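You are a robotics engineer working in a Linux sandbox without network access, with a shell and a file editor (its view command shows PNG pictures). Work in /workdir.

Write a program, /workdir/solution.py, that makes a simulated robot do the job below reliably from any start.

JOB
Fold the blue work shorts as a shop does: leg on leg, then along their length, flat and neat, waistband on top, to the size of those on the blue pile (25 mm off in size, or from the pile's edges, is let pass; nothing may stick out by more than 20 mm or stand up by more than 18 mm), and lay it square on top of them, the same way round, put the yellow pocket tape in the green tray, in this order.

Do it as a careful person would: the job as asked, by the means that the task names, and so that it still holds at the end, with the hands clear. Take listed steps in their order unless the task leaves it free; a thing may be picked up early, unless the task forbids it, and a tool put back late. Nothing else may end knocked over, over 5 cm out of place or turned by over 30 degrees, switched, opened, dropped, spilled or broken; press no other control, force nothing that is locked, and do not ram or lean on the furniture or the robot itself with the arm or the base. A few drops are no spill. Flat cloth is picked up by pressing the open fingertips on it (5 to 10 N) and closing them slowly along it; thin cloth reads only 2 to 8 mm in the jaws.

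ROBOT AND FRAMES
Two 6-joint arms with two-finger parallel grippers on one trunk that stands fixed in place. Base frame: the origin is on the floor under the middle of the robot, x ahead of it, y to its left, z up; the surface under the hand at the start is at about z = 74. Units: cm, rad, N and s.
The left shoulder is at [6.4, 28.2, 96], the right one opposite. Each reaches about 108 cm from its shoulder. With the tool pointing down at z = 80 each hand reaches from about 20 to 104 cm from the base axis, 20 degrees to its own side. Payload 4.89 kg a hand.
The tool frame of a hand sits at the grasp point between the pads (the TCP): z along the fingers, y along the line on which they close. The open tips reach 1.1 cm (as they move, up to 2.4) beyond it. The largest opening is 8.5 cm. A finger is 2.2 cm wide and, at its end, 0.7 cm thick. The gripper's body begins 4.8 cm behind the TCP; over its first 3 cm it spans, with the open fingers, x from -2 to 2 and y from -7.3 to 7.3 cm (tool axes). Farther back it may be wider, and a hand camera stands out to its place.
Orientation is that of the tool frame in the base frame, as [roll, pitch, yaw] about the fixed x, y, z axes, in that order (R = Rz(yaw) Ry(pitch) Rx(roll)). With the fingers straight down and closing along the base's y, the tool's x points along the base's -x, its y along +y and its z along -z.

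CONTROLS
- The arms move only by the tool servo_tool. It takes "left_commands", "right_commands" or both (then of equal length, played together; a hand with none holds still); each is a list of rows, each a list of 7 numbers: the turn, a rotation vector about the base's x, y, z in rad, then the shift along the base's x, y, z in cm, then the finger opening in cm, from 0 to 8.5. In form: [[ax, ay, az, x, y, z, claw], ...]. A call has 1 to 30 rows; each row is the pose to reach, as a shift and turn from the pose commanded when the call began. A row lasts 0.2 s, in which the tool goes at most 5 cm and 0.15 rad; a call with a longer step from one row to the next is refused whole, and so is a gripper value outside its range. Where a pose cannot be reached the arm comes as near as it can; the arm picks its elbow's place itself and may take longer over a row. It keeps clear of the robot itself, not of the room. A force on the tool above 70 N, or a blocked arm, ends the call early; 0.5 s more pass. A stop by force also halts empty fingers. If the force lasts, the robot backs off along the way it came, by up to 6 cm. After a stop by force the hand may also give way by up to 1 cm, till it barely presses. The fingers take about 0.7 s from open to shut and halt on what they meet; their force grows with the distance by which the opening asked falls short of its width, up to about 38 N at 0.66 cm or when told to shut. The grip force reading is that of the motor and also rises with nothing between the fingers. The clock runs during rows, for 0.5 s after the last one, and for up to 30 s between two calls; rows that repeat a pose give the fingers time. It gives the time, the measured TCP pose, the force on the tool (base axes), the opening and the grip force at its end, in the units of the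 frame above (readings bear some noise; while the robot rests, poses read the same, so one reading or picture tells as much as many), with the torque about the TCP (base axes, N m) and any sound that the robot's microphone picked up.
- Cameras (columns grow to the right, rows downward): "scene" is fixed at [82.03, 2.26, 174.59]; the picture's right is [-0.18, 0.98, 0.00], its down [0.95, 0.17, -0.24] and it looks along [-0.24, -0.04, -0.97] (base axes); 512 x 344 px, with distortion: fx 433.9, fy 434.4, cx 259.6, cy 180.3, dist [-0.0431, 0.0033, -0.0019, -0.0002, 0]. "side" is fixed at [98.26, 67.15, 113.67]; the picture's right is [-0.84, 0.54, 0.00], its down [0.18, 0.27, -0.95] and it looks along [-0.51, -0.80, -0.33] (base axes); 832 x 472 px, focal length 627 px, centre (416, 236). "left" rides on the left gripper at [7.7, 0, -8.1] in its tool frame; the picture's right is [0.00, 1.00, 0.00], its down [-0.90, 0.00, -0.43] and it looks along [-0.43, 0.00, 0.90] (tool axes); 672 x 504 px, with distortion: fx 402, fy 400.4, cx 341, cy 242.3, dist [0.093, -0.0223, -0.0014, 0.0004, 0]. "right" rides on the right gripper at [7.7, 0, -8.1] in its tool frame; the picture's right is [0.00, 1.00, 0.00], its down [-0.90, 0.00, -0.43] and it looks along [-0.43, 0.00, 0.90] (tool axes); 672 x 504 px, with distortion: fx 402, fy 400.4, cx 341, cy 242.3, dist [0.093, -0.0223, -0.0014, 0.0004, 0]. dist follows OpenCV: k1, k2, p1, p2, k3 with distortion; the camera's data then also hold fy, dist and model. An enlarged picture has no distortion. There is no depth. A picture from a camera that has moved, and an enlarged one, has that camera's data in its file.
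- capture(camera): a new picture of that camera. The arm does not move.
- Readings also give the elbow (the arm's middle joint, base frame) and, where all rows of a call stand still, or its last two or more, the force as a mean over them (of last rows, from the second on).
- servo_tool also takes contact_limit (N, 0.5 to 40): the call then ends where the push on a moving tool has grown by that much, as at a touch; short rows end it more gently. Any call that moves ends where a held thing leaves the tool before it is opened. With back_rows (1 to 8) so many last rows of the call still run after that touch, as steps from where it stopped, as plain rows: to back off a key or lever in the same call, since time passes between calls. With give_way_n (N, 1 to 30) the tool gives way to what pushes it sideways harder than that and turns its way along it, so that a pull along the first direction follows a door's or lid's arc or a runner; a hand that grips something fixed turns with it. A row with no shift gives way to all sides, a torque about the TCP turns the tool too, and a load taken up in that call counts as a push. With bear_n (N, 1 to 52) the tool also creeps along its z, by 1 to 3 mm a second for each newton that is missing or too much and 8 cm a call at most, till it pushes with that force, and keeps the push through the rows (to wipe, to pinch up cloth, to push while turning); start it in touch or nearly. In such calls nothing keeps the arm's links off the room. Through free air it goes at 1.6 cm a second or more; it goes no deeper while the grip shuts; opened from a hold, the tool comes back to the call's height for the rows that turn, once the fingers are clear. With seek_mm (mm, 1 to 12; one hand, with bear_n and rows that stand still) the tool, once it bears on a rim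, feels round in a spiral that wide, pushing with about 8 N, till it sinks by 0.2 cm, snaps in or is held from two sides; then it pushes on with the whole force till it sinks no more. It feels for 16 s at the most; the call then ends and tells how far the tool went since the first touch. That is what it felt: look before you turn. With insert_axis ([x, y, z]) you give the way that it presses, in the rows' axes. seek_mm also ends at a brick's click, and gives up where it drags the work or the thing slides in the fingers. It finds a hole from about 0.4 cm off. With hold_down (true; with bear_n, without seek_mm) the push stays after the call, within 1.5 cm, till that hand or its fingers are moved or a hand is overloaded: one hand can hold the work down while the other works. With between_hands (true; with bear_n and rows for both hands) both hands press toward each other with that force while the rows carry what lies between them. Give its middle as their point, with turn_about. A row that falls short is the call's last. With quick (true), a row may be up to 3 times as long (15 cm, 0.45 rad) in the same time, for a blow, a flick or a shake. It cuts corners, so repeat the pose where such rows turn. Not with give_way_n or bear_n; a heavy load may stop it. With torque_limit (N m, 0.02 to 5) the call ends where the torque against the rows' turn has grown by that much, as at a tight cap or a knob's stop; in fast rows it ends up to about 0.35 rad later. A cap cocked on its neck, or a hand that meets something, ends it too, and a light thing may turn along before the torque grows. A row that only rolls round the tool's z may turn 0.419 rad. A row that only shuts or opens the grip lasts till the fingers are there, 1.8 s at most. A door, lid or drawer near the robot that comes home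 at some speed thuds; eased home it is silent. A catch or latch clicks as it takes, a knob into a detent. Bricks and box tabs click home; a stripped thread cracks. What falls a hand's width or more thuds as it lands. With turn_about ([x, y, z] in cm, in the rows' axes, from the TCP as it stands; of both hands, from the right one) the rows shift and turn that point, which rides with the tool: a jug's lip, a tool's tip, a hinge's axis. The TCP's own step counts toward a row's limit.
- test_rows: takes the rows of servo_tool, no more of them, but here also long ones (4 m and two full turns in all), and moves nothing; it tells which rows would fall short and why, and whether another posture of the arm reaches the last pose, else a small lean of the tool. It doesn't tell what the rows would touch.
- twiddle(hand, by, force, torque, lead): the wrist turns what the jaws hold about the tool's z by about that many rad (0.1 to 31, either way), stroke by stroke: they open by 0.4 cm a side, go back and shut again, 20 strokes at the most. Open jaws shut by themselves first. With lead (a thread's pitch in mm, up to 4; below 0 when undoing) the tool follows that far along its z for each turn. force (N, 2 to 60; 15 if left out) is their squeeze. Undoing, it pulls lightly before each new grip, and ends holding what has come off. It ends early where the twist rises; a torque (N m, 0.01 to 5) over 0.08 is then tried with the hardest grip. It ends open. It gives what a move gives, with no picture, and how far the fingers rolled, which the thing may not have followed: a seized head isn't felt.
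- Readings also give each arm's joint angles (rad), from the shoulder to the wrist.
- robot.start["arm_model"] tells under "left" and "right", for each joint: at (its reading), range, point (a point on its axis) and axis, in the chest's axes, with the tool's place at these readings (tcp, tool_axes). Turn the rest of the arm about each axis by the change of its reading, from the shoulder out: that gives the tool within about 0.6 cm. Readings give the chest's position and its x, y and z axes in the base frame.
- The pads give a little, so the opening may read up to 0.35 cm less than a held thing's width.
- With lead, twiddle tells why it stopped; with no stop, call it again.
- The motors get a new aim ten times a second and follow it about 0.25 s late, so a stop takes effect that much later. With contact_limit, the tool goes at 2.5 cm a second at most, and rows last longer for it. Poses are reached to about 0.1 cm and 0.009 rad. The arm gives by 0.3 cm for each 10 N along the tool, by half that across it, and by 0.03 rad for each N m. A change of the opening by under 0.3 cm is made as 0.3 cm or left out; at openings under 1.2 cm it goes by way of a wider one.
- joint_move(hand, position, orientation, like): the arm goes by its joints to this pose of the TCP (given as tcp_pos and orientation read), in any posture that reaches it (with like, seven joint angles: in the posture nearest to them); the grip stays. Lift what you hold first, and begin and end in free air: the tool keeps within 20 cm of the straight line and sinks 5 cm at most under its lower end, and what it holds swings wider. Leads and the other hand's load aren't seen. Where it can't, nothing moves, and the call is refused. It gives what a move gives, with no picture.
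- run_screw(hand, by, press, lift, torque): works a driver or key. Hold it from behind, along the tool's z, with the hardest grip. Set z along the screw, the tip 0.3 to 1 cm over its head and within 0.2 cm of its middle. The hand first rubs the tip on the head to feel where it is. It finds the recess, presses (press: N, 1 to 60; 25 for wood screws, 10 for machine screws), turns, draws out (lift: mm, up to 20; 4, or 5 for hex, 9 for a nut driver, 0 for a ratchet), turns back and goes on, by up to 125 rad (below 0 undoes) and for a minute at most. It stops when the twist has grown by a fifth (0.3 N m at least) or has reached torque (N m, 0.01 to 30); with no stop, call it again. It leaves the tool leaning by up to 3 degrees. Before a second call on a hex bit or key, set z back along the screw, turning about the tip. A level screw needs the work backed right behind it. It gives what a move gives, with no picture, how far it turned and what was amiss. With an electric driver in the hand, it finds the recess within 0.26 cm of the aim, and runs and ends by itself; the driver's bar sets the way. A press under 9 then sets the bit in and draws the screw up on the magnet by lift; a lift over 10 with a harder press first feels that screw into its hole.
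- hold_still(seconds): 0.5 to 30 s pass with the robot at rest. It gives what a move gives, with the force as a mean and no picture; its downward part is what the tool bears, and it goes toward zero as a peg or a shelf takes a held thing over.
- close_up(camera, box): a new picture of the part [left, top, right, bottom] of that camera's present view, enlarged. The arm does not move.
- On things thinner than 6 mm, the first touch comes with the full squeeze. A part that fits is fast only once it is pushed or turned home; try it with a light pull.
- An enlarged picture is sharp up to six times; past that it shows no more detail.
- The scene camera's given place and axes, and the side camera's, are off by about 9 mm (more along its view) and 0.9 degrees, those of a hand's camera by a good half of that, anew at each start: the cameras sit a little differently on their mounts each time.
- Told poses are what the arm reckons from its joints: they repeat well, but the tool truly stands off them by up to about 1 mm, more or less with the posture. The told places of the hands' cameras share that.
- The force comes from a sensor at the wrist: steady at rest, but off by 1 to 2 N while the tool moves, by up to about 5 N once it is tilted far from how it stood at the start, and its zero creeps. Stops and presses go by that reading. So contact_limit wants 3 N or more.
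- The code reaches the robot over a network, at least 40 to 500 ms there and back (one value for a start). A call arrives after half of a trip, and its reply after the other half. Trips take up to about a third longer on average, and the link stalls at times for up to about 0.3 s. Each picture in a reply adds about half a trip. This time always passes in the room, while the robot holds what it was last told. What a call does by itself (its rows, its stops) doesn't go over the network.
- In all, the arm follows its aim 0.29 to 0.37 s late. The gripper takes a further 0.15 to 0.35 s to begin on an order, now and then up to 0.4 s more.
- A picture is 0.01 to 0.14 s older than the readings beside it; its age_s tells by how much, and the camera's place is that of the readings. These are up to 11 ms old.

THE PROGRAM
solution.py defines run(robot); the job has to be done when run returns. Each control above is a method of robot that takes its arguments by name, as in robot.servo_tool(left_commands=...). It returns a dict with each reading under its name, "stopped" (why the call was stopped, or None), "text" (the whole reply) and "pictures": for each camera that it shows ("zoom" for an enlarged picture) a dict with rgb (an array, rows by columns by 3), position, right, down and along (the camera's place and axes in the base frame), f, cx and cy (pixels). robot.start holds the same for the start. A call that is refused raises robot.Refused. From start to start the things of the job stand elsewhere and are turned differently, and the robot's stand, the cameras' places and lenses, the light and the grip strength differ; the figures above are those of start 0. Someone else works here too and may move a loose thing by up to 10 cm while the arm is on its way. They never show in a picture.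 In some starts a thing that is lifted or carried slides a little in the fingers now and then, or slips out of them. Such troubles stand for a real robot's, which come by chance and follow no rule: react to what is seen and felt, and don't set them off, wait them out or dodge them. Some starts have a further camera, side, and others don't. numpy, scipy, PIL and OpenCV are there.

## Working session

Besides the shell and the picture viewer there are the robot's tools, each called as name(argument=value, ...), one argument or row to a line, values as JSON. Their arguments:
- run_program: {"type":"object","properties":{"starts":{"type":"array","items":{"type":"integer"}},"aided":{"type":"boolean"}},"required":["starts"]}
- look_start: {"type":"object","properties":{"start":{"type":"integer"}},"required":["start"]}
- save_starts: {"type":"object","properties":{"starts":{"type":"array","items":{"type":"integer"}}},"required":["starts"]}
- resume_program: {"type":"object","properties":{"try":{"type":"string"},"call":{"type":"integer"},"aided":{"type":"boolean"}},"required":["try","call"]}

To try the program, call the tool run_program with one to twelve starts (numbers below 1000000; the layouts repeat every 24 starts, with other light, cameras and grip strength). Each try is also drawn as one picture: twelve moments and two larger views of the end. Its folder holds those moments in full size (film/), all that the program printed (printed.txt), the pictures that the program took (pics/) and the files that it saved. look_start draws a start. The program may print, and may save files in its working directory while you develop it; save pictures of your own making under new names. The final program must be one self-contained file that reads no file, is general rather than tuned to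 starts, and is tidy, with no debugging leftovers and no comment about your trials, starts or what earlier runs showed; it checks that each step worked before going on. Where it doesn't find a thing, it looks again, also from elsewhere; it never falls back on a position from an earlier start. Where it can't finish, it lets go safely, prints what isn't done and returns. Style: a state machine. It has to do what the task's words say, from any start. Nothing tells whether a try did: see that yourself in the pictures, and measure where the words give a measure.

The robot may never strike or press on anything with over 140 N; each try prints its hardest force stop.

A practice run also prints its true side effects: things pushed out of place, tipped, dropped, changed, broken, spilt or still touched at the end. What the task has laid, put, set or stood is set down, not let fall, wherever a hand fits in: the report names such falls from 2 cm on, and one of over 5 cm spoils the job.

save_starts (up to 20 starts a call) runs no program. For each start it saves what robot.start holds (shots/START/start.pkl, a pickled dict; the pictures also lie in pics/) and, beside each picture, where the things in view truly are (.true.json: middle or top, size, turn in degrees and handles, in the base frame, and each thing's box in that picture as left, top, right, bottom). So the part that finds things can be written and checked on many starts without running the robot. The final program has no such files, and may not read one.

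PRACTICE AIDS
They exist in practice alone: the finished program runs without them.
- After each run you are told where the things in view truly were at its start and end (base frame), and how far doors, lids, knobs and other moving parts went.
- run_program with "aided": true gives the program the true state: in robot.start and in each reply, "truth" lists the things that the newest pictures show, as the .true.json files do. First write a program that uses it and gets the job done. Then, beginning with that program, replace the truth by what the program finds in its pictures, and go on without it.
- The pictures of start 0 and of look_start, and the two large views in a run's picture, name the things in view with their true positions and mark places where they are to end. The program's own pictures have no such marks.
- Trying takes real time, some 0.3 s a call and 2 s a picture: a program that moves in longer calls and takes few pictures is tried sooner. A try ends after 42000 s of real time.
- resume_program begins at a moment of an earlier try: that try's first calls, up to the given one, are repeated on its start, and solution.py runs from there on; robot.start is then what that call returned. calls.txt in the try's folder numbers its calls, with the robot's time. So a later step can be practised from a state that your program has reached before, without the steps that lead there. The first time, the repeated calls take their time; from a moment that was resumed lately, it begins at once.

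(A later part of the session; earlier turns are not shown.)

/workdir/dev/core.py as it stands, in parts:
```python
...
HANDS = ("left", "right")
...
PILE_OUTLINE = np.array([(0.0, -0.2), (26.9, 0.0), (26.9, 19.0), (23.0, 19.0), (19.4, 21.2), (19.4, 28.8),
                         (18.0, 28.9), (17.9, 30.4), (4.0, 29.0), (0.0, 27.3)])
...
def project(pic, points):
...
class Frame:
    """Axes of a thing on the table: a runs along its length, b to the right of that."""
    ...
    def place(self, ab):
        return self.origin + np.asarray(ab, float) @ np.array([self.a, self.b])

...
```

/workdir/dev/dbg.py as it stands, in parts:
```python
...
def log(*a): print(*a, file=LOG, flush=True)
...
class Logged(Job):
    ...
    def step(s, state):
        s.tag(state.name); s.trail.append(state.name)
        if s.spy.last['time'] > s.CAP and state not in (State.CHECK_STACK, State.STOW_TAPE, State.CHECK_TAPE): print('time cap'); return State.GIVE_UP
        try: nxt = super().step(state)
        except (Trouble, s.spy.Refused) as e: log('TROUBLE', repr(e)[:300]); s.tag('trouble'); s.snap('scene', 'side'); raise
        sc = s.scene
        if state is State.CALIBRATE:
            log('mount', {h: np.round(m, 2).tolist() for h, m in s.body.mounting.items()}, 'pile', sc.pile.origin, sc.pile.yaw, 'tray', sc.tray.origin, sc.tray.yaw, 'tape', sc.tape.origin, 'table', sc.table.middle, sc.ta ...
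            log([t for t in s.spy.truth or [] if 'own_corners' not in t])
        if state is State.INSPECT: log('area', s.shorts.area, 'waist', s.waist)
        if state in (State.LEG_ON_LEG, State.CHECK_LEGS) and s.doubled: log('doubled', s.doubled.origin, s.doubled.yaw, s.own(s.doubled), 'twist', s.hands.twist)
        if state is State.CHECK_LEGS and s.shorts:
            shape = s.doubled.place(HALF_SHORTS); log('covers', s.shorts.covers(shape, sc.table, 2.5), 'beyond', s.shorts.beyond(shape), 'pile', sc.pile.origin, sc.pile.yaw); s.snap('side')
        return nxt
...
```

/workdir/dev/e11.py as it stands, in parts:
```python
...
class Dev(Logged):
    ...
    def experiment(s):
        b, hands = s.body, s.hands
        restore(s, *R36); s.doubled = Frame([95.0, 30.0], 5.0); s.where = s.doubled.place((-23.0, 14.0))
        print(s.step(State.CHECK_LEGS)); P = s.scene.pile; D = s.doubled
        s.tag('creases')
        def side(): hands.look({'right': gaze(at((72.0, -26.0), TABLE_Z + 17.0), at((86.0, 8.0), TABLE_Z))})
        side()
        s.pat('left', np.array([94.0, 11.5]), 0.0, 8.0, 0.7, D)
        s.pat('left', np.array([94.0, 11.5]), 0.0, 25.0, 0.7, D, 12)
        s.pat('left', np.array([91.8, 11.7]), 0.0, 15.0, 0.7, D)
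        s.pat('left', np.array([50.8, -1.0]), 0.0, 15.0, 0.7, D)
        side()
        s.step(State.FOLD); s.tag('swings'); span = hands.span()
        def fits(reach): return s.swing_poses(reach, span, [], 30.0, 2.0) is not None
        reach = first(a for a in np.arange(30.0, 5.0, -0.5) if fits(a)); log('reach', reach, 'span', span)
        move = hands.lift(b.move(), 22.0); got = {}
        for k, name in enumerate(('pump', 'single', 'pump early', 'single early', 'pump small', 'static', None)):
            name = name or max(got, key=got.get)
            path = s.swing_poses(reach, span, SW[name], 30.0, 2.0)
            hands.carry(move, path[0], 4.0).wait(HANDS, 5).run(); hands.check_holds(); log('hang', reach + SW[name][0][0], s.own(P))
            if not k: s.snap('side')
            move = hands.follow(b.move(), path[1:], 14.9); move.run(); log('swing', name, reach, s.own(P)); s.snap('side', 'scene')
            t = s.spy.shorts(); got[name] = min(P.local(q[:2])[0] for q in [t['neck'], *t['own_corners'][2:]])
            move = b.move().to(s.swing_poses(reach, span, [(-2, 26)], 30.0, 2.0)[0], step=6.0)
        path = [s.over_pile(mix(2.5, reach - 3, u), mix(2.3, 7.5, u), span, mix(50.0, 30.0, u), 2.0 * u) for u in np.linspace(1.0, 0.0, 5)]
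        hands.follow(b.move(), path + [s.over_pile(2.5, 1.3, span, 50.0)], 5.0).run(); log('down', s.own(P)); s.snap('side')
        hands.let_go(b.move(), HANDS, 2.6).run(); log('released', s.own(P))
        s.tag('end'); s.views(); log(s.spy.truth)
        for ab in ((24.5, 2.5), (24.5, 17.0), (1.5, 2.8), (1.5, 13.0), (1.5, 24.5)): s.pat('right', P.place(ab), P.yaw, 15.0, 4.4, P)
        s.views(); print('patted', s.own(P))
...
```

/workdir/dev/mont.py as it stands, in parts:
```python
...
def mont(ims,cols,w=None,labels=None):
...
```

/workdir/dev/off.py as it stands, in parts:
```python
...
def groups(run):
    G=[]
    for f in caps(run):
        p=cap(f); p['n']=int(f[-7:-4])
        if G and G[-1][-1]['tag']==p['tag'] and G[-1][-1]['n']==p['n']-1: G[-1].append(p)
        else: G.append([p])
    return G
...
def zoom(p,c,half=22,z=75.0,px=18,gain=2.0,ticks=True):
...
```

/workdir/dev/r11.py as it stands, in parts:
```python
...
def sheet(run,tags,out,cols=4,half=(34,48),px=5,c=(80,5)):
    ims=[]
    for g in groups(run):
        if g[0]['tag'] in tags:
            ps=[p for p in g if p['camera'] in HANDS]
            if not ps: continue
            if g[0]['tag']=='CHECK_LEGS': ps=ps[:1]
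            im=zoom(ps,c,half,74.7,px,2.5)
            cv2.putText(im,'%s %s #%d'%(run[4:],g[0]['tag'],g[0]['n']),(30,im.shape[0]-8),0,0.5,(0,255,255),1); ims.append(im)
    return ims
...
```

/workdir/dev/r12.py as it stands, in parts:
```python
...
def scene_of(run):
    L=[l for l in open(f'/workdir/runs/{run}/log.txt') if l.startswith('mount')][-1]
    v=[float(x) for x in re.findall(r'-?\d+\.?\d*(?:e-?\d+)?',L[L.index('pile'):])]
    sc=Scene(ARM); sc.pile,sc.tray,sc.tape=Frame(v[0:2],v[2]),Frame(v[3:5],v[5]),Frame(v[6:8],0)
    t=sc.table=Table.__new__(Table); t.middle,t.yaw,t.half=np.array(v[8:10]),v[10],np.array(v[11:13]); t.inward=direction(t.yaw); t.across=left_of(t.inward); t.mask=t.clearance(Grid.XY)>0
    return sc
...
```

View /tmp/a.png

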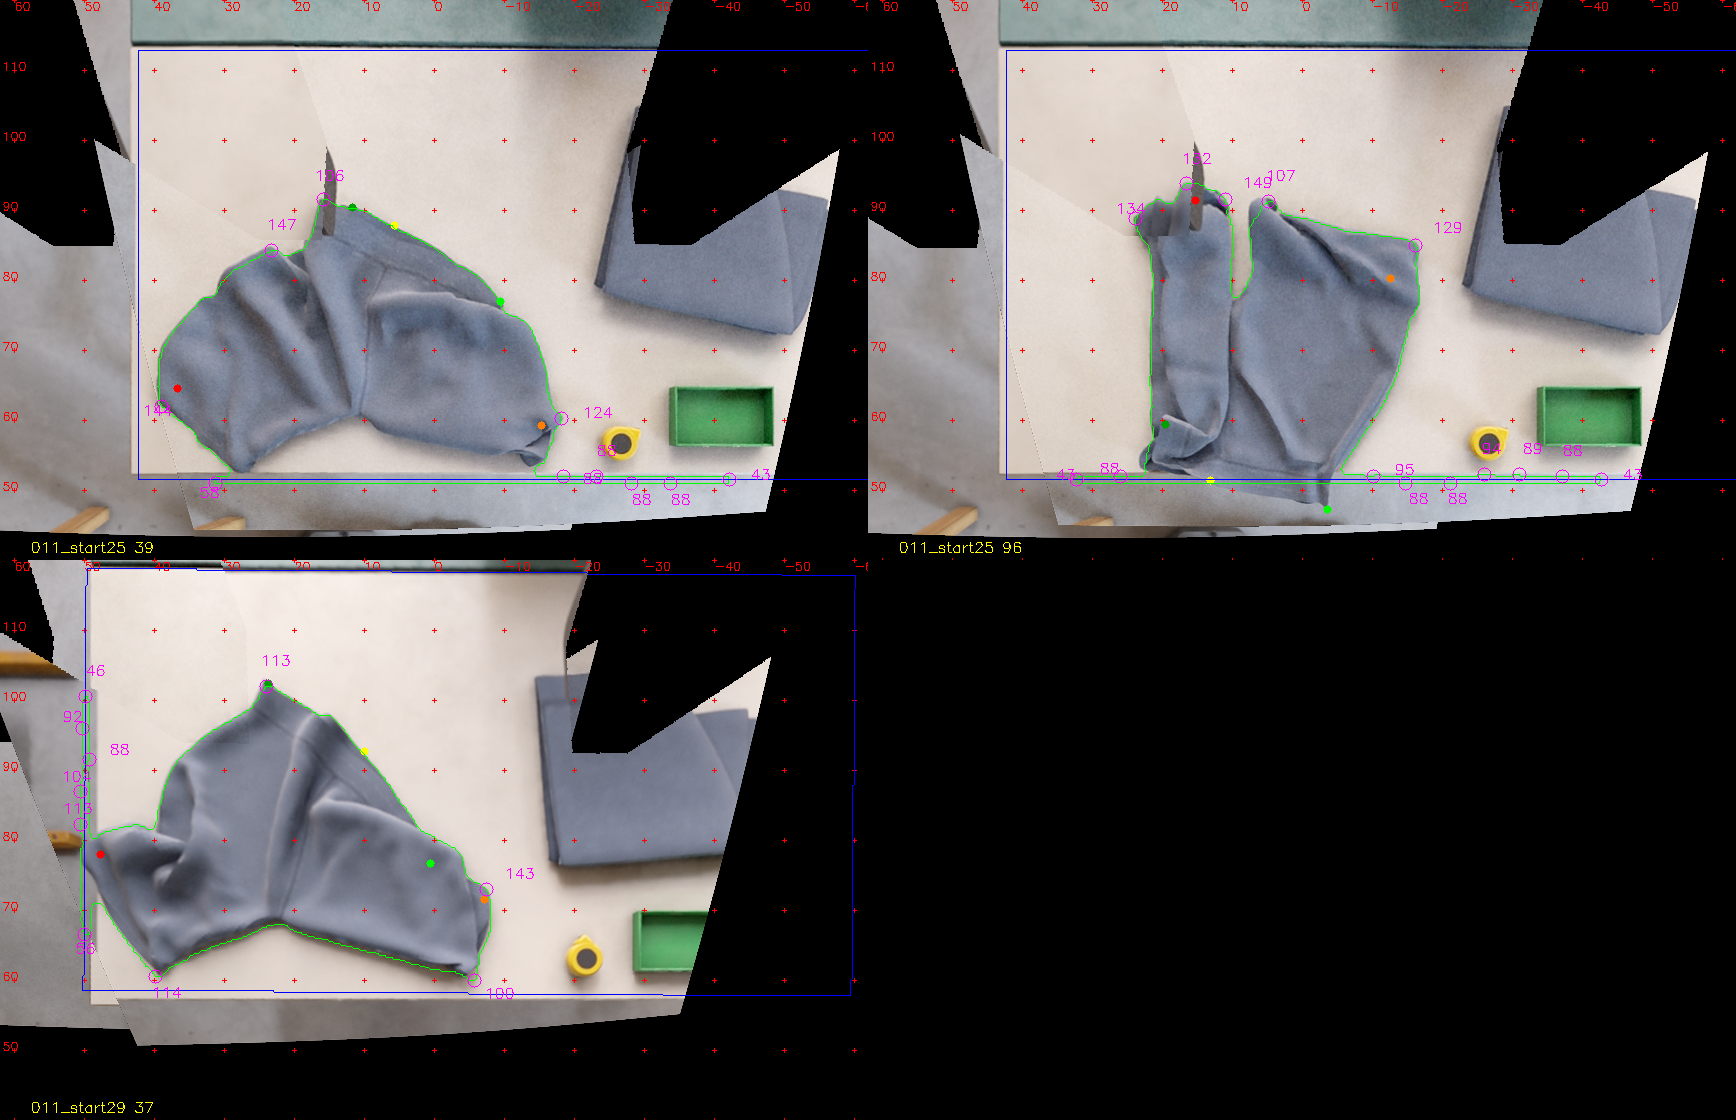

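```bash
cd /workdir/dev; grep -h "^doubled\|^covers" ../runs/011_start{29,34,36,43,47}/log.txt ../runs/012_start36/log.txt | cut -c1-215; cat > r14.py <<'E'
from r12 import *
ims=[]
for r in sys.argv[1].split(','):
    G=groups(r)
    for i,g in enumerate(G):
        ps=[p for p in g if p['camera'] in HANDS]
        if not ps: continue
        if g[0]['tag']=='CHECK_LEGS': ps=ps[:1]
        elif not (g[0]['tag']=='INSPECT' and i+1<len(G) and G[i+1][0]['tag']=='CHECK_LEGS'): continue
        im=zoom(ps,(77,12),(33,36),74.7,6.5,2.5)
        cv2.putText(im,'%s %s #%d'%(r[4:],g[0]['tag'],g[0]['n']),(30,im.shape[0]-8),0,0.5,(0,255,255),1); ims.append(im)
cv2.imwrite('/tmp/a.png',mont(ims,4,468))
E
python3 r14.py 011_start29,011_start34,011_start43,011_start47,012_start36
```

```text
doubled [83. 46.] 50.0 C [0.2, 0.7, 75.4] W [-1.4, 19.5, 75.9] [0.6, 17.4, 74.5] H [-37.8, 26.8, 75.0] [-46.5, 26.9, 75.2] top 77.8 box [[-40.8, 5.5], [-46.3, 27.4], [0.6, 18.0], [0.2, 0.7]] twist {'left': 5.3290705
doubled [83.2 46.9] 49.99999999999997 C [-0.6, 1.1, 75.4] W [-2.2, 19.9, 75.9] [-0.2, 17.8, 74.5] H [-38.6, 27.2, 75.0] [-47.3, 27.3, 75.2] top 77.8 box [[-41.6, 5.9], [-47.1, 27.8], [-0.2, 18.4], [-0.6, 1.1]] twist
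covers 0.9977158519872088 beyond 1.7984498739242554 pile [ 75.3 -17.4] 5.514625657348262
doubled [83. 46.] 50.0 C [-0.9, 0.3, 75.2] W [-3.0, 18.7, 76.2] [-0.9, 17.7, 74.7] H [-39.9, 25.1, 75.0] [-47.8, 24.9, 74.7] top 77.8 box [[-46.9, 8.8], [-47.8, 26.0], [-1.0, 18.2], [-0.9, 0.3]] twist {'left': 2.131
doubled [82.4 46.5] 47.34662681236541 C [-0.8, 1.1, 75.2] W [-2.0, 19.6, 76.2] [-0.0, 18.6, 74.7] H [-38.6, 27.7, 75.0] [-46.5, 27.9, 74.7] top 77.8 box [[-46.4, 11.8], [-46.4, 29.0], [-0.1, 19.0], [-0.8, 1.1]] twis
covers 1.0 beyond 2.446899890899658 pile [ 75.3 -17.4] 5.565484109573674
doubled [101. -10.] -55.0 C [-0.2, 1.9, 76.2] W [-1.8, 20.2, 75.8] [1.0, 17.1, 74.9] H [-43.1, 27.9, 74.1] [-45.9, 29.1, 74.8] top 78.4 box [[-45.9, 29.6], [1.0, 17.1], [0.2, 1.1], [-45.8, 8.6]] twist {'left': -180.
doubled [101.3 -10.6] -54.49045877773051 C [-0.9, 1.8, 76.2] W [-2.6, 20.1, 75.8] [0.2, 16.9, 74.9] H [-44.0, 27.4, 74.1] [-46.7, 28.5, 74.8] top 78.4 box [[-46.8, 29.1], [0.2, 16.9], [-0.4, 1.0], [-46.5, 8.1]] twis
covers 1.0 beyond 0.8992249965667725 pile [ 72.7 -22.3] -7.862043291481541
doubled [95. 30.] 5.0 C [-1.0, 0.8, 75.0] W [-1.8, 19.6, 77.2] [-2.3, 18.3, 75.4] H [-47.8, 28.3, 74.1] [-48.5, 28.1, 76.2] top 77.6 box [[-47.4, 2.6], [-47.6, 29.4], [-1.8, 19.6], [-1.0, 0.8]] twist {'left': 3.3306
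doubled [99. -6.] -55.0 C [-0.3, 2.4, 76.4] W [-0.9, 21.0, 75.5] [1.9, 16.2, 75.2] H [-41.4, 26.8, 75.5] [-47.7, 28.2, 75.4] top 77.6 box [[-47.7, 28.2], [-0.9, 21.0], [0.4, 1.2], [-44.7, 8.5]] twist {'left': -179.9
doubled [99.4 -6.9] -54.22440088720313 C [-1.3, 2.2, 76.4] W [-2.2, 20.8, 75.5] [0.7, 16.1, 75.2] H [-42.8, 26.0, 75.5] [-49.0, 27.3, 75.4] top 77.6 box [[-49.0, 27.3], [-2.2, 20.8], [-0.7, 1.0], [-45.8, 7.7]] twist
covers 1.0 beyond 1.5992249250411987 pile [ 75.9 -18.1] -16.026031983682742
doubled [95. 38.] 35.0 C [-2.0, 2.7, 75.7] W [-2.6, 17.1, 75.2] [-0.9, 14.7, 74.3] H [-42.2, 21.9, 74.1] [-45.5, 24.2, 74.2] top 78.5 box [[-43.9, 3.1], [-46.0, 25.6], [-3.0, 18.8], [-2.1, 0.7]] twist {'left': -7.10
doubled [94.1 37.4] 33.61316621345289 C [-0.9, 2.8, 75.7] W [-1.1, 17.2, 75.2] [0.5, 14.8, 74.3] H [-40.6, 23.0, 74.1] [-43.8, 25.3, 74.2] top 78.5 box [[-42.8, 4.1], [-44.3, 26.7], [-1.5, 18.8], [-1.0, 0.8]] twist 
covers 0.9679266895761741 beyond 1.8976749181747437 pile [ 72.1 -32.2] 23.575979436984056
doubled [95. 38.] 35.0 C [-2.1, 1.8, 77.6] W [-3.9, 16.3, 75.5] [-0.2, 9.0, 74.6] H [-35.5, 13.9, 74.1] [-42.6, 15.7, 74.2] top 79.4 box [[-44.4, -0.1], [-39.4, 22.7], [-4.5, 17.5], [-2.6, -2.0]] twist {'left': 7.10
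doubled [94.2 39.3] 30.31640229429157 C [-1.9, 3.4, 77.6] W [-2.5, 18.1, 75.5] [0.6, 10.5, 74.6] H [-34.2, 18.2, 74.1] [-41.2, 20.6, 74.2] top 79.4 box [[-44.2, 5.0], [-37.4, 27.3], [-3.1, 19.2], [-2.8, -0.3]] twist
covers 0.9509721692718262 beyond 1.9976749420166016 pile [ 72.1 -32.2] 23.551774706587594
doubled [94.3 29.4] 3.7772314033587313 C [-0.2, 0.3, 75.0] W [-0.7, 19.1, 77.2] [-1.2, 17.7, 75.4] H [-46.4, 28.8, 74.1] [-47.2, 28.5, 76.2] top 77.6 box [[-46.6, 3.0], [-46.3, 29.8], [-0.7, 19.1], [-0.2, 0.3]] twis
covers 1.0 beyond 1.348449945449829 pile [ 74. -18.] -17.843964998375668
```

View /tmp/a.png

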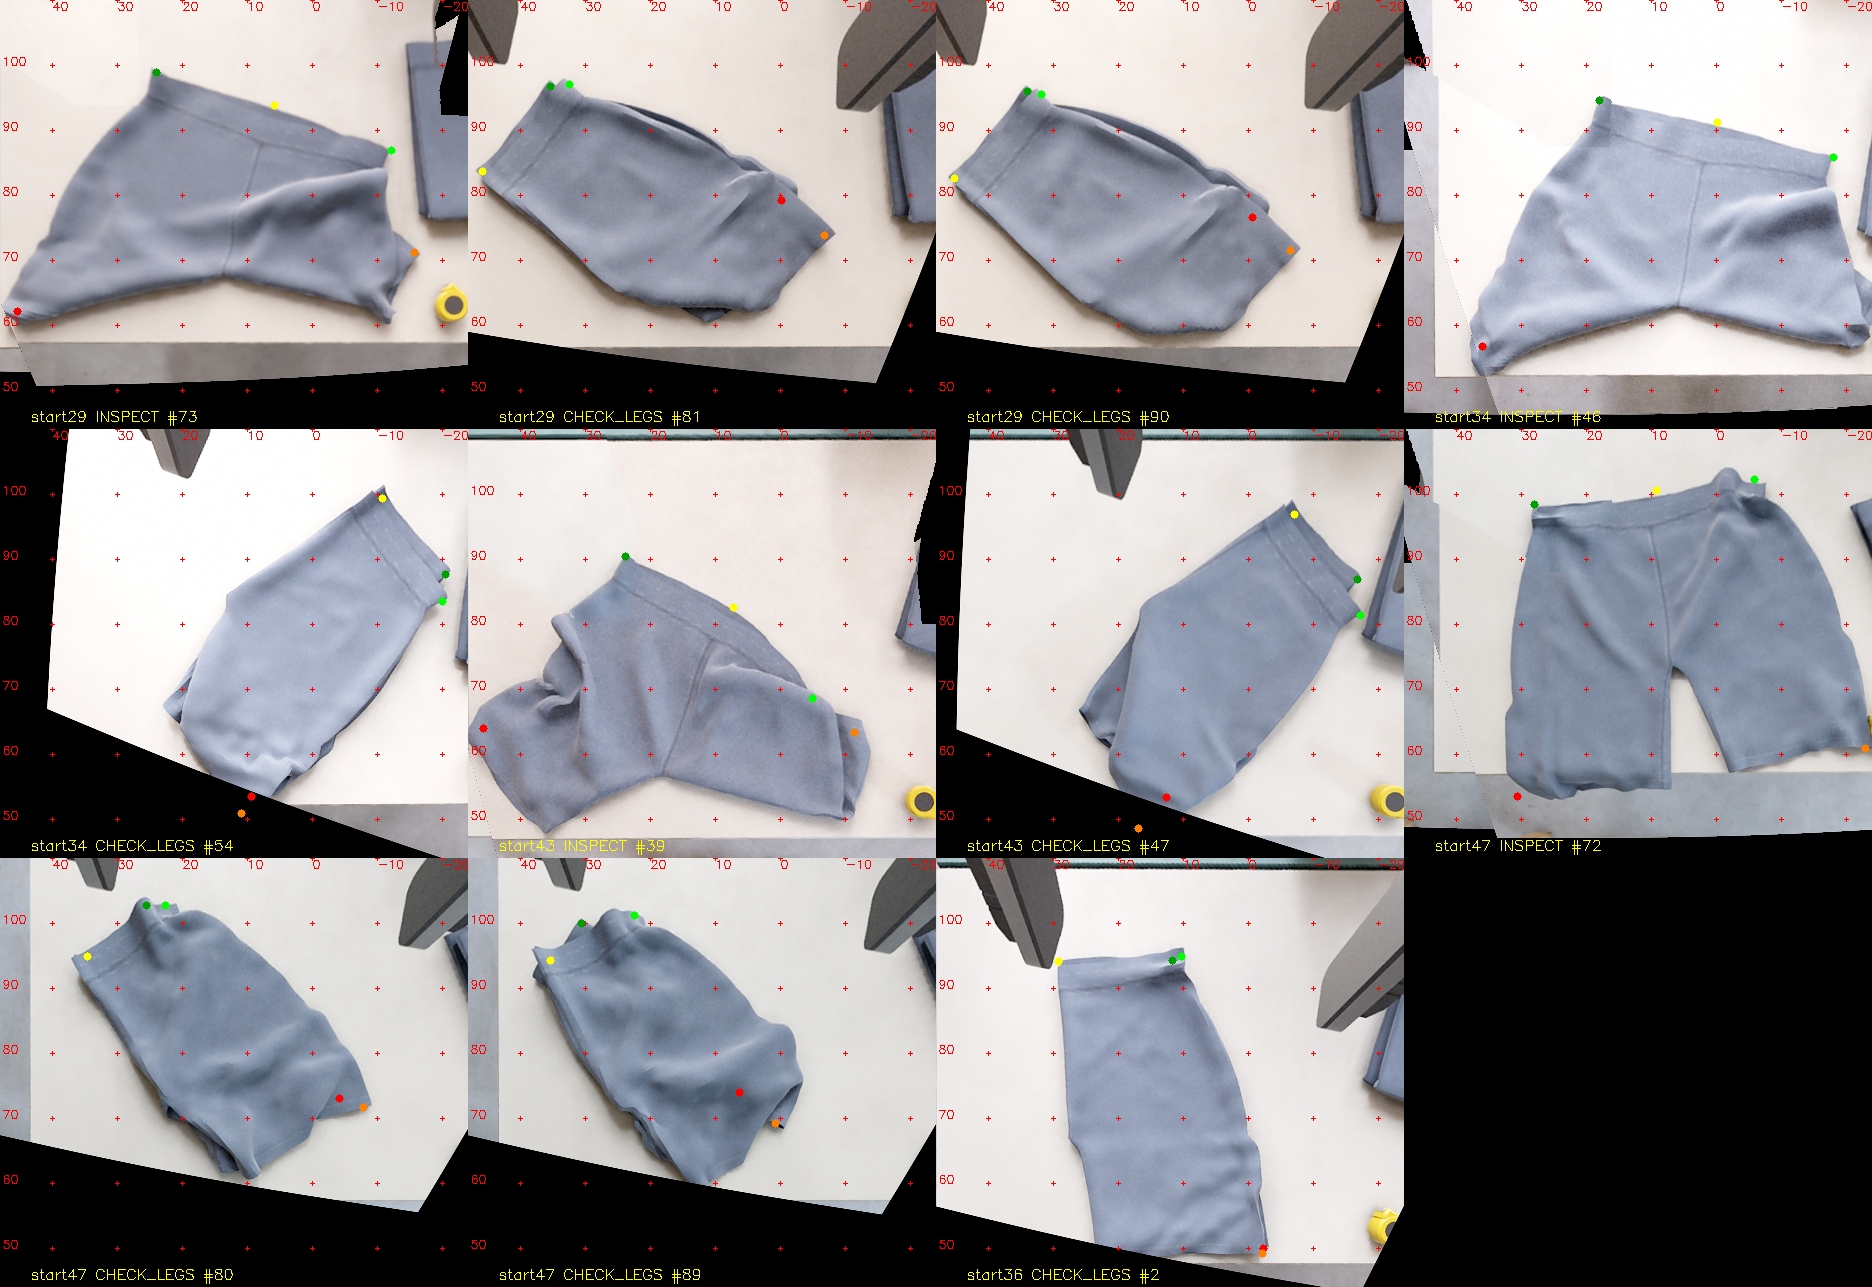

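```bash
cd /workdir; for r in 011_start29 011_start47 011_start34 011_start43; do echo $r; awk '/== LEG_ON_LEG|== OPEN_OUT/{f=1} /== INSPECT|== CHECK|== TAKE/{f=0} f' runs/$r/log.txt | grep -v "capture" | cut -c1-170; done
```

```text
011_start29
== LEG_ON_LEG
  #75 rows 9 wall 2882 t 151.0  L [90.3  7.1 76.7] F[0.3 0.2 0.9] o4.51 R [68.6 12.5 76.9] F[ 0.9 -0.8  1.8] o4.51
       own [[62.0, 45.2, 75.1], [71.1, -15.8, 74.4], [86.9, -12.2, 74.6], [98.9, 24.0, 75.7]] neck [93.7, 5.8, 74.4] top 78.4 open 0.63
  #76 rows 12 wall 3153 t 160.4  L [90.5  7.1 76.8] F[-1.1 -0.1  7.5] o0.72 R [68.8 12.5 76.9] F[ 0.8 -2.   7.9] o0.36
       own [[61.8, 43.4, 75.0], [71.0, -15.3, 75.2], [89.3, -10.4, 74.8], [99.1, 21.9, 75.7]] neck [93.8, 6.3, 76.0] top 77.4 open 0.61
  #77 rows 2 wall 3200 t 162.3  L [90.3  7.  80.3] F[ 0.4 -0.3  0.2] o0.53 R [68.6 12.4 80.4] F[ 1.8 -0.7 -1.4] o0.36
       own [[61.9, 43.2, 75.0], [71.1, -15.2, 75.2], [89.8, -9.3, 74.9], [98.8, 20.9, 75.7]] neck [93.6, 6.3, 79.6] top 80.3 open 0.59
  #78 rows 19 wall 3325 t 166.9  L [ 86.  -10.8 131.6] F[ 0.9  0.3 -3.4] o0.53 R [ 70.2 -12.8 116.4] F[ 4.3 -2.5 -1.4] o0.36
       own [[80.3, -8.1, 81.7], [76.7, -14.8, 82.2], [95.3, -2.3, 119.6], [88.8, 0.5, 119.4]] neck [88.7, -9.6, 133.8] top 133.8 open 0.1
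  #79 rows 29 wall 3539 t 174.2  L [78.5 45.7 80.7] F[ 1.2  0.4 -0.8] o2.59 R [63.7 28.2 80.7] F[ 3.1 -1.6 -0.4] o2.56
       own [[79.2, -0.2, 75.0], [73.7, -6.9, 75.2], [97.0, 32.4, 75.9], [96.7, 35.3, 74.5]] neck [83.6, 45.7, 75.4] top 77.8 open 0.46
doubled [83. 46.] 50.0 C [0.2, 0.7, 75.4] W [-1.4, 19.5, 75.9] [0.6, 17.4, 74.5] H [-37.8, 26.8, 75.0] [-46.5, 26.9, 75.2] top 77.8 box [[-40.8, 5.5], [-46.3, 27.4], [0.6
== LEG_ON_LEG
  #84 rows 11 wall 3581 t 181.2  L [83.  42.9 76.8] F[ 0.4 -0.4  2.5] o4.51 R [68.1 25.2 76.8] F[ 0.5 -0.6  4.2] o4.56
       own [[79.2, -0.2, 75.0], [73.8, -6.8, 75.2], [97.0, 32.4, 75.8], [96.7, 35.3, 74.5]] neck [83.7, 45.7, 75.4] top 77.8 open 0.45
  #85 rows 12 wall 3959 t 190.6  L [83.1 42.9 77. ] F[-1.9  0.5  6.7] o0.55 R [68.3 25.1 77.1] F[ 2.2 -0.4  8.1] o0.76
       own [[79.1, 0.4, 75.1], [73.9, -5.7, 75.4], [96.2, 33.1, 76.5], [96.5, 35.9, 74.7]] neck [84.3, 44.8, 76.2] top 78.0 open 0.44
  #86 rows 2 wall 4002 t 191.8  L [83.  42.8 80.3] F[-0.1 -1.1 -0.1] o0.55 R [68.1 25.1 80.3] F[ 1.1 -0.3 -1.1] o0.65
       own [[79.1, 0.4, 75.1], [74.0, -5.7, 75.4], [95.7, 33.2, 76.7], [96.3, 36.0, 74.7]] neck [84.2, 44.7, 79.5] top 80.6 open 0.43
  #87 rows 27 wall 4174 t 198.0  L [ 86.  -11.2 132.2] F[-0.9  1.1 -4.2] o0.53 R [ 69.3 -13.6 116.1] F[ 6.2 -2.5 -0.2] o0.60
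       own [[78.7, -10.2, 82.9], [74.2, -15.4, 82.8], [96.8, -6.1, 119.7], [93.0, -1.2, 118.9]] neck [87.9, -10.3, 133.4] top 133.4 open 0.11
  #88 rows 29 wall 4354 t 205.6  L [78.5 45.6 80.8] F[ 1.4  0.6 -0.5] o2.59 R [63.2 27.5 80.7] F[ 3.  -1.  -0.9] o2.59
       own [[76.6, -0.7, 75.0], [71.4, -6.6, 74.7], [95.4, 31.7, 76.2], [96.0, 33.9, 74.7]] neck [82.6, 45.1, 75.2] top 77.8 open 0.47
doubled [83. 46.] 50.0 C [-0.9, 0.3, 75.2] W [-3.0, 18.7, 76.2] [-0.9, 17.7, 74.7] H [-39.9, 25.1, 75.0] [-47.8, 24.9, 74.7] top 77.8 box [[-46.9, 8.8], [-47.8, 26.0], [-
011_start47
== OPEN_OUT
  #65 rows 10 wall 3469 t 168.2  L [91.1 28.4 76.7] F[0.9 0.5 0.5] o4.49 R [91.7 -1.8 77. ] F[ 0.3 -0.2  2. ] o4.49
       own [[65.5, 39.3, 74.8], [61.3, -21.0, 77.1], [96.2, -2.2, 74.4], [93.7, 30.5, 74.9]] neck [95.7, 12.5, 74.2] top 78.1 open 0.62
  #66 rows 12 wall 3809 t 177.5  L [91.3 28.4 76.8] F[-2.2  0.3  6.7] o0.55 R [91.7 -1.7 76.9] F[-0.9  1.   7.3] o0.68
       own [[65.6, 38.9, 74.8], [60.9, -20.6, 77.1], [94.3, -2.2, 74.5], [93.1, 30.1, 74.8]] neck [96.1, 12.6, 74.2] top 78.1 open 0.61
  #67 rows 3 wall 3885 t 179.7  L [91.1 27.2 80.2] F[ 0.9  0.9 -0.7] o0.29 R [90.8 -0.9 80.4] F[ 0.7 -0.1 -0.1] o0.59
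       own [[65.6, 38.9, 74.7], [61.0, -20.6, 77.1], [93.2, -1.1, 76.9], [92.8, 28.7, 78.5]] neck [96.3, 12.2, 74.2] top 80.5 open 0.6
  #68 rows 21 wall 4029 t 185.1  L [ 35.   18.4 125.1] F[ 0.2  0.7 -2. ] o0.29 R [ 37.5  -9.1 125.1] F[ 0.6  0.2 -0.5] o0.59
       own [[30.3, 24.4, 77.5], [32.5, -18.7, 84.4], [39.7, -9.8, 121.7], [36.4, 19.3, 123.8]] neck [42.2, 2.8, 117.5] top 125.0 open 0.17
  #69 rows 7 wall 4093 t 187.6 stopped in row 5 (left hand): the force on the tool changed by as much as was asked; the commanded pose now li L [ 34.7  21.4 125. ] F[ 0.1
       own [[32.6, 26.0, 77.0], [32.7, -18.4, 83.6], [40.2, -11.6, 121.4], [36.2, 22.2, 123.7]] neck [40.7, 4.0, 121.3] top 125.0 open 0.16
  #70 rows 26 wall 4264 t 195.1  L [95.6 26.3 82.2] F[ 0.6  0.  -0.6] o4.95 R [96.  -6.9 81.7] F[-0.5 -0.2  0.3] o4.95
       own [[53.5, 30.6, 68.2], [60.8, -23.0, 74.4], [102.2, -5.9, 74.5], [98.4, 27.9, 75.2]] neck [100.5, 9.2, 74.2] top 76.9 open 0.87
== LEG_ON_LEG
  #74 rows 9 wall 4297 t 202.2  L [97.4 10.5 76.8] F[-0.4  1.1  0.1] o4.49 R [74.2  6.7 76.8] F[-0.9 -0.2  0.9] o4.49
       own [[53.5, 30.6, 68.2], [60.8, -23.0, 74.4], [102.2, -5.9, 74.5], [98.4, 27.9, 75.2]] neck [100.5, 9.2, 74.2] top 76.9 open 0.87
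  #75 rows 12 wall 4461 t 209.3  L [97.6 10.6 77. ] F[-2.6  1.8  6.5] o0.48 R [74.4  6.7 76.8] F[-1.4 -0.3  7. ] o0.77
       own [[53.3, 30.4, 68.9], [61.3, -22.6, 74.7], [102.6, -4.1, 74.5], [98.9, 25.7, 75.2]] neck [100.2, 11.0, 74.2] top 76.9 open 0.85
  #76 rows 3 wall 4511 t 210.8  L [97.3 10.4 80.3] F[-1.3  0.5 -1.8] o0.48 R [74.1  6.6 80.4] F[-0.7 -0.3 -0.8] o0.73
       own [[53.3, 30.4, 69.2], [61.7, -22.5, 74.9], [102.3, -3.2, 74.5], [99.0, 24.8, 75.2]] neck [99.9, 10.7, 77.5] top 80.1 open 0.83
  #77 rows 20 wall 4643 t 215.8  L [ 90.6 -10.7 129.9] F[-3.2  2.9 -3.7] o0.48 R [ 71.3 -11.1 115.9] F[-3.4 -0.1 -0.1] o0.33
       own [[75.8, -6.9, 79.5], [73.9, -13.0, 81.7], [102.6, -10.2, 116.5], [103.3, -7.7, 118.0]] neck [94.4, -11.7, 129.8] top 130.8 open 0.13
  #78 rows 28 wall 4828 t 224.1  L [90.6 38.8 80.7] F[-1.8  3.4 -1.5] o2.55 R [69.5 24.1 80.5] F[-2.6 -1.  -0.1] o2.55
       own [[73.0, -4.2, 74.1], [71.6, -7.9, 74.2], [102.7, 22.5, 75.2], [102.7, 25.4, 74.3]] neck [94.9, 34.6, 75.7] top 78.5 open 0.43
doubled [95. 38.] 35.0 C [-2.0, 2.7, 75.7] W [-2.6, 17.1, 75.2] [-0.9, 14.7, 74.3] H [-42.2, 21.9, 74.1] [-45.5, 24.2, 74.2] top 78.5 box [[-43.9, 3.1], [-46.0, 25.6], [-
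== LEG_ON_LEG
  #83 rows 11 wall 4866 t 233.1  L [92.8 33.6 76.8] F[-1.5  0.2  5.1] o4.51 R [73.4 20.8 76.7] F[ 0.4 -0.3  1.8] o4.55
       own [[73.0, -4.2, 74.1], [71.6, -7.9, 74.2], [102.7, 22.5, 75.2], [102.7, 25.4, 74.3]] neck [95.0, 34.6, 75.1] top 78.5 open 0.43
  #84 rows 12 wall 5145 t 242.8  L [93.  33.6 77.1] F[ 0.8 -1.2  7.3] o0.88 R [73.6 20.8 77. ] F[-0.5 -0.4  6.9] o0.97
       own [[73.0, -4.1, 74.1], [72.1, -8.0, 74.2], [102.8, 23.0, 75.3], [102.7, 25.8, 74.2]] neck [94.9, 34.8, 75.4] top 78.6 open 0.41
  #85 rows 2 wall 5214 t 245.0  L [92.7 33.8 80.3] F[ 0.3  0.4 -0.9] o0.88 R [73.4 20.8 80.3] F[ 0.9 -0.1 -0.6] o0.68
       own [[72.7, -3.6, 74.1], [71.8, -7.4, 74.2], [102.2, 23.6, 75.3], [102.4, 26.3, 74.5]] neck [94.6, 35.0, 78.6] top 81.7 open 0.4
  #86 rows 24 wall 5348 t 250.8  L [ 90.7 -10.4 129.6] F[-3.8  3.1 -3.7] o0.88 R [ 71.7 -10.8 116. ] F[-3.4 -0.6 -0.4] o0.64
       own [[76.9, -9.6, 87.7], [72.3, -11.0, 85.4], [100.7, -12.5, 115.6], [102.1, -10.4, 117.2]] neck [93.6, -11.2, 129.5] top 131.0 open 0.13
  #87 rows 27 wall 5646 t 257.7  L [90.5 38.9 80.7] F[-0.9  2.6 -1.2] o2.55 R [69.6 24.3 80.4] F[-2.8 -0.4  0. ] o2.64
       own [[73.9, 6.3, 74.1], [69.1, 0.7, 74.2], [101.2, 22.4, 75.5], [100.0, 30.5, 74.6]] neck [94.3, 35.3, 77.6] top 79.4 open 0.41
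doubled [95. 38.] 35.0 C [-2.1, 1.8, 77.6] W [-3.9, 16.3, 75.5] [-0.2, 9.0, 74.6] H [-35.5, 13.9, 74.1] [-42.6, 15.7, 74.2] top 79.4 box [[-44.4, -0.1], [-39.4, 22.7], [-
011_start34
== LEG_ON_LEG
  #48 rows 10 wall 1887 t 96.1  L [64.8  5.6 76.7] F[0.4 0.1 1.9] o4.52 R [87.5  1.6 76.8] F[-0.1  0.2  0.1] o4.52
       own [[56.7, 35.8, 74.2], [65.6, -24.9, 75.0], [85.8, -18.0, 74.9], [94.5, 18.0, 75.9]] neck [91.1, -0.2, 74.3] top 78.0 open 0.68
  #49 rows 12 wall 2087 t 101.5  L [65.   5.6 76.8] F[-0.4  0.7  7.1] o0.52 R [87.7  1.7 76.8] F[-2.6  1.1  7. ] o0.52
       own [[56.3, 34.4, 74.2], [64.2, -24.5, 75.0], [88.0, -16.2, 75.0], [94.6, 16.4, 75.4]] neck [91.0, 0.5, 75.0] top 77.7 open 0.66
  #50 rows 3 wall 2138 t 102.8  L [64.7  5.6 80.5] F[-0.4 -0.1  0.6] o0.52 R [86.7  1.  80.3] F[-0.1  0.1 -0.9] o0.47
       own [[56.4, 34.3, 74.1], [64.3, -24.5, 75.0], [88.0, -15.7, 75.3], [94.4, 14.5, 75.5]] neck [89.9, -0.3, 78.5] top 79.6 open 0.65
  #51 rows 26 wall 2296 t 108.8  L [ 37.2  12.7 116.9] F[-1.  -2.8  1.7] o0.47 R [ 36.9  -5.9 130.6] F[ 0.8 -0.3 -2.5] o0.47
       own [[41.9, 7.5, 81.5], [34.2, 8.1, 81.4], [37.8, -19.5, 116.0], [41.5, -18.9, 117.4]] neck [36.1, -9.5, 130.6] top 131.5 open 0.12
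  #52 rows 26 wall 2652 t 120.1  L [86.8 14.  81.6] F[-1.3 -1.7  1. ] o2.55 R [94.7 -7.1 82.2] F[-0.6  0.  -0.6] o2.60
       own [[53.4, 9.3, 74.1], [50.9, 10.9, 74.8], [83.4, -20.1, 75.8], [87.6, -20.6, 74.9]] neck [99.3, -10.9, 76.2] top 78.4 open 0.46
doubled [101. -10.] -55.0 C [-0.2, 1.9, 76.2] W [-1.8, 20.2, 75.8] [1.0, 17.1, 74.9] H [-43.1, 27.9, 74.1] [-45.9, 29.1, 74.8] top 78.4 box [[-45.9, 29.6], [1.0, 17.1], [
011_start43
== LEG_ON_LEG
  #41 rows 9 wall 1451 t 85.2  L [58.6 17.8 76.7] F[-0.8  0.6  3.6] o4.55 R [80.2 10.4 76.6] F[-0.6 -0.9  1. ] o4.52
       own [[64.0, 45.6, 74.3], [63.3, -11.5, 74.2], [68.5, -5.0, 74.2], [90.4, 23.8, 75.4]] neck [82.6, 7.2, 74.3] top 78.7 open 0.63
  #42 rows 12 wall 1720 t 95.2  L [58.8 17.7 76.7] F[ 0.9 -0.6  6.9] o0.73 R [80.3 10.5 76.7] F[-0.6  0.6  7.5] o0.73
       own [[64.0, 45.6, 74.3], [62.9, -11.7, 74.3], [69.7, -4.6, 74.7], [90.5, 22.8, 75.3]] neck [83.0, 8.7, 74.8] top 78.4 open 0.62
  #43 rows 3 wall 1789 t 97.3  L [58.5 17.8 80.3] F[-0.2  0.3 -0.6] o0.26 R [79.5  9.6 80.2] F[-0.8 -0.1 -0.6] o0.63
       own [[63.9, 45.6, 74.4], [62.8, -11.7, 74.3], [69.6, -4.6, 74.7], [89.7, 20.3, 75.3]] neck [82.0, 8.0, 78.1] top 79.6 open 0.61
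  #44 rows 24 wall 1947 t 103.0  L [ 35.5   9.8 117.1] F[ 1.  -3.5  0.2] o0.26 R [ 38.  -10.4 128. ] F[-0.5  2.2 -1.7] o0.63
       own [[40.6, 8.1, 81.4], [32.2, 11.3, 80.7], [37.9, -22.3, 110.6], [41.7, -22.4, 114.5]] neck [37.7, -14.0, 127.0] top 128.3 open 0.13
  #45 rows 25 wall 2133 t 109.4  L [85.1 17.3 80.6] F[ 1.8 -0.5  1.1] o2.57 R [92.8 -3.5 82.2] F[ 1.2  0.5 -0.8] o2.64
     ! left hand out of reach, approached as far as the arm can: row 25 (row 25: joint 3 at its end (1 is at the shoulder); short by 0.9 cm and 0.0 rad)
       own [[53.3, 12.6, 75.5], [48.6, 16.9, 75.4], [81.3, -17.3, 75.5], [86.8, -16.9, 75.2]] neck [96.9, -7.1, 76.4] top 77.6 open 0.48
doubled [99. -6.] -55.0 C [-0.3, 2.4, 76.4] W [-0.9, 21.0, 75.5] [1.9, 16.2, 75.2] H [-41.4, 26.8, 75.5] [-47.7, 28.2, 75.4] top 77.6 box [[-47.7, 28.2], [-0.9, 21.0], [0
```

```bash
cd /workdir/dev; grep -v "^  #\|^       own" ../runs/012_start36/log.txt | cut -c1-200 | tail -32; cat > r15.py <<'E'
from r12 import *
ims=[]
for r in sys.argv[1].split(','):
    L=[l for l in open(f'/workdir/runs/{r}/log.txt') if l.startswith('covers')][-1]; v=[float(x) for x in re.findall(r'-?\d+\.?\d*',L[L.index('pile'):])]; P=Frame(v[:2],v[2])
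    for g in groups(r):
        if g[0]['tag'] not in ('CHECK_STACK','end','pat','PRESS'): continue
        for p in g:
            if p['camera']!='right': continue
            k=11; A,B=np.meshgrid(33-np.arange(40*k)/k,-6+np.arange(42*k)/k,indexing='ij'); XY=P.place(np.dstack([A,B]))
            pix,d=project(p,np.dstack([XY,np.full(A.shape,78.0)])); im=cv2.remap(p['rgb'],pix,None,cv2.INTER_CUBIC)
            im=np.ascontiguousarray((255*(1-np.exp(-2.5*im/255.))/(1-np.exp(-2.5))).astype(np.uint8)[...,::-1])
            cv2.polylines(im,[np.int32([( (b+6)*k,(33-a)*k) for a,b in PILE_OUTLINE])],True,(0,255,0),1)
            cv2.putText(im,'%s %s #%d'%(r[4:],g[0]['tag'],p['n']),(30,im.shape[0]-8),0,0.5,(0,0,255),1); ims.append(im)
cv2.imwrite('/tmp/a.png',mont(ims,4,462))
E
python3 r15.py 012_start36,011_start29,011_start34,011_start43
```

```text
covers 1.0 beyond 1.348449945449829 pile [ 74. -18.] -17.843964998375668
== creases
pat [-1.5 17.8] 8.0 tip z 74.65 C [-0.2, 0.2, 75.0] W [-0.3, 19.2, 75.6] [-1.1, 17.4, 74.4] H [-46.4, 28.8, 74.1] [-47.2, 28.5, 76.1] top 77.6 box [[-46.6, 3.0], [-46.3, 29.8], [-0.3, 19.2], [-0.2, 0.
pat [-1.5 17.8] 25.0 tip z 74.53 C [-0.2, 0.2, 75.0] W [0.0, 19.3, 75.6] [-0.9, 17.5, 74.3] H [-46.4, 28.8, 74.1] [-47.2, 28.5, 76.1] top 77.6 box [[-46.6, 3.0], [-46.3, 29.8], [0.0, 19.3], [-0.2, 0.2
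pat [-3.7 17.5] 15.0 tip z 74.49 C [-0.2, 0.2, 75.0] W [0.1, 19.3, 75.7] [-0.8, 17.5, 74.3] H [-46.4, 28.8, 74.1] [-47.2, 28.5, 76.1] top 77.6 box [[-46.6, 3.0], [-46.3, 29.8], [0.1, 19.3], [-0.2, 0.2
pat [-45.4  27.4] 15.0 tip z 74.36 C [-0.2, 0.2, 75.0] W [0.1, 19.3, 75.7] [-0.8, 17.5, 74.3] H [-46.4, 28.7, 74.1] [-47.1, 29.6, 75.6] top 77.3 box [[-46.6, 3.0], [-47.1, 29.6], [0.1, 19.3], [-0.2, 0
== FOLD
== swings
reach 17.5 span 22.41337862061369
hang 16.0 C [25.1, 2.3, 85.9] W [21.9, 17.2, 84.0] [19.1, 15.4, 82.3] H [18.5, 28.9, 89.1] [15.7, 29.8, 89.7] top 109.4 box [[14.6, 29.1], [19.2, 28.7], [24.9, 1.7], [14.9, 0.0]]
swing pump 17.5 C [33.0, -1.5, 75.0] W [34.2, 17.6, 74.9] [33.7, 14.7, 74.1] H [23.6, 27.5, 74.5] [19.4, 28.3, 77.3] top 87.7 box [[13.1, 26.8], [34.2, 17.6], [33.0, -1.5], [16.3, -0.0]]
hang 0.5 C [8.1, 1.8, 86.1] W [4.4, 17.2, 84.8] [1.8, 15.5, 83.0] H [2.1, 28.6, 89.9] [-0.1, 28.9, 91.3] top 110.2 box [[-1.8, 28.1], [3.5, 28.3], [7.8, 1.1], [-0.7, -0.0]]
swing single 17.5 C [28.7, -1.6, 78.8] W [29.2, 17.4, 78.1] [28.7, 14.5, 76.2] H [19.8, 28.0, 78.0] [16.7, 28.5, 77.3] top 87.5 box [[11.3, 26.8], [20.9, 27.4], [28.8, -1.7], [12.2, 2.8]]
hang 16.0 C [22.5, 1.8, 84.5] W [19.0, 17.3, 83.6] [16.0, 15.4, 82.0] H [16.9, 28.5, 89.4] [14.6, 28.9, 90.7] top 109.2 box [[13.1, 27.8], [19.1, 28.1], [22.2, 0.9], [15.0, -0.0]]
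swing pump early 17.5 C [35.9, -1.1, 75.3] W [36.3, 17.9, 75.3] [36.7, 14.9, 74.1] H [27.8, 28.1, 74.4] [24.1, 28.6, 74.1] top 87.6 box [[17.6, 29.2], [28.8, 27.0], [35.9, -1.1], [16.4, -0.1]]
hang 0.5 C [8.6, 1.1, 86.1] W [5.5, 17.0, 84.9] [2.8, 15.1, 82.9] H [3.2, 28.6, 90.4] [0.6, 29.1, 91.2] top 110.3 box [[-1.1, 27.8], [3.3, 28.5], [8.2, 0.4], [-0.5, 0.0]]
swing single early 17.5 C [33.0, -2.3, 75.2] W [34.8, 16.8, 75.1] [34.0, 13.9, 74.1] H [26.7, 27.4, 74.7] [23.1, 28.0, 74.2] top 87.5 box [[17.0, 29.4], [27.7, 26.5], [33.0, -2.3], [16.3, -0.0]]
hang 16.5 C [22.7, 1.8, 83.6] W [19.1, 17.3, 82.7] [16.0, 15.4, 81.2] H [17.6, 28.7, 88.3] [14.9, 29.3, 89.5] top 108.3 box [[14.0, 28.6], [19.4, 28.2], [22.4, 1.0], [15.5, 0.0]]
swing pump small 17.5 C [33.5, -1.6, 75.2] W [34.2, 17.4, 74.9] [34.1, 14.5, 74.1] H [26.4, 27.6, 74.8] [22.5, 28.1, 74.2] top 88.6 box [[17.2, 29.4], [27.3, 26.8], [33.5, -1.6], [16.3, -0.0]]
hang 17.5 C [23.7, 1.8, 83.5] W [20.1, 17.1, 82.6] [17.1, 15.4, 81.1] H [18.7, 28.7, 88.1] [16.0, 29.4, 89.4] top 108.2 box [[15.0, 28.4], [20.5, 28.1], [23.4, 1.0], [16.5, -0.0]]
swing static 17.5 C [22.5, -0.1, 78.0] W [20.8, 18.1, 77.5] [17.6, 15.6, 77.3] H [17.9, 27.6, 78.5] [14.4, 29.5, 77.8] top 87.5 box [[6.4, 29.2], [17.5, 28.1], [22.5, -0.1], [4.1, 2.7]]
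hang 16.0 C [24.9, 0.6, 85.6] W [22.2, 17.1, 84.3] [19.5, 15.0, 82.5] H [19.2, 28.5, 89.4] [16.3, 29.6, 90.3] top 109.4 box [[14.5, 28.1], [19.2, 28.5], [24.9, 0.6], [15.0, -0.0]]
swing pump early 17.5 C [35.7, -1.2, 75.5] W [36.5, 17.7, 75.8] [36.8, 14.9, 74.3] H [28.8, 28.2, 74.9] [24.6, 29.0, 74.1] top 87.5 box [[17.9, 29.5], [28.8, 28.2], [35.7, -1.2], [16.4, 0.0]]
down C [27.0, 0.3, 79.8] W [26.9, 19.0, 79.6] [28.4, 16.6, 78.1] H [19.9, 29.2, 79.5] [19.0, 30.4, 77.3] top 80.2 box [[0.5, 27.8], [19.0, 30.4], [27.2, -0.1], [1.7, 0.0]]
released C [27.0, 0.3, 79.7] W [26.9, 19.0, 79.6] [28.4, 16.6, 78.0] H [19.9, 29.2, 79.5] [19.0, 30.4, 77.3] top 80.1 box [[0.3, 27.9], [19.0, 30.4], [27.2, -0.1], [0.8, 0.9]]
== end
[{'name': 'blue work shorts', 'centre': [81.9, -34.6, 78.2], 'corners': [[65.7, -44.7, 78.9], [82.7, -52.8, 77.3], [99.9, -26.3, 78.8], [74.4, -19.1, 77.9]], 'top_z': 80.1, 'own_corners': [[84.0, -51.
pat [24.5  2.5] 15.0 tip z 77.82 C [27.1, 0.2, 79.5] W [26.9, 19.1, 79.6] [28.4, 16.6, 78.0] H [19.9, 29.2, 79.5] [19.0, 30.4, 77.3] top 80.1 box [[0.3, 27.9], [19.0, 30.4], [27.3, -0.2], [0.8, 0.9]]
pat [24.5 17. ] 15.0 tip z 77.72 C [27.1, 0.2, 79.5] W [26.9, 19.1, 79.1] [28.4, 16.6, 77.7] H [19.9, 29.2, 79.5] [19.0, 30.4, 77.3] top 80.1 box [[0.3, 27.9], [19.0, 30.4], [27.3, -0.2], [0.8, 0.9]]
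pat [1.5 2.8] 15.0 tip z 77.93 C [27.1, 0.2, 79.5] W [26.9, 19.1, 79.2] [28.4, 16.6, 77.7] H [19.9, 29.2, 79.5] [19.0, 30.4, 77.3] top 80.1 box [[0.3, 27.9], [19.0, 30.4], [27.3, -0.2], [1.1, 0.4]]
pat [ 1.5 13. ] 15.0 tip z 78.00 C [27.1, 0.2, 79.5] W [26.9, 19.1, 79.2] [28.4, 16.6, 77.7] H [19.9, 29.2, 79.5] [19.0, 30.4, 77.3] top 80.1 box [[0.2, 27.9], [19.0, 30.4], [27.3, -0.2], [1.1, 0.4]]
pat [ 1.5 24.5] 15.0 tip z 77.78 C [27.1, 0.3, 79.5] W [26.9, 19.1, 79.2] [28.4, 16.6, 77.7] H [19.9, 29.2, 79.5] [19.0, 30.4, 77.3] top 80.1 box [[0.2, 27.9], [19.0, 30.4], [27.3, -0.2], [1.1, 0.4]]
```

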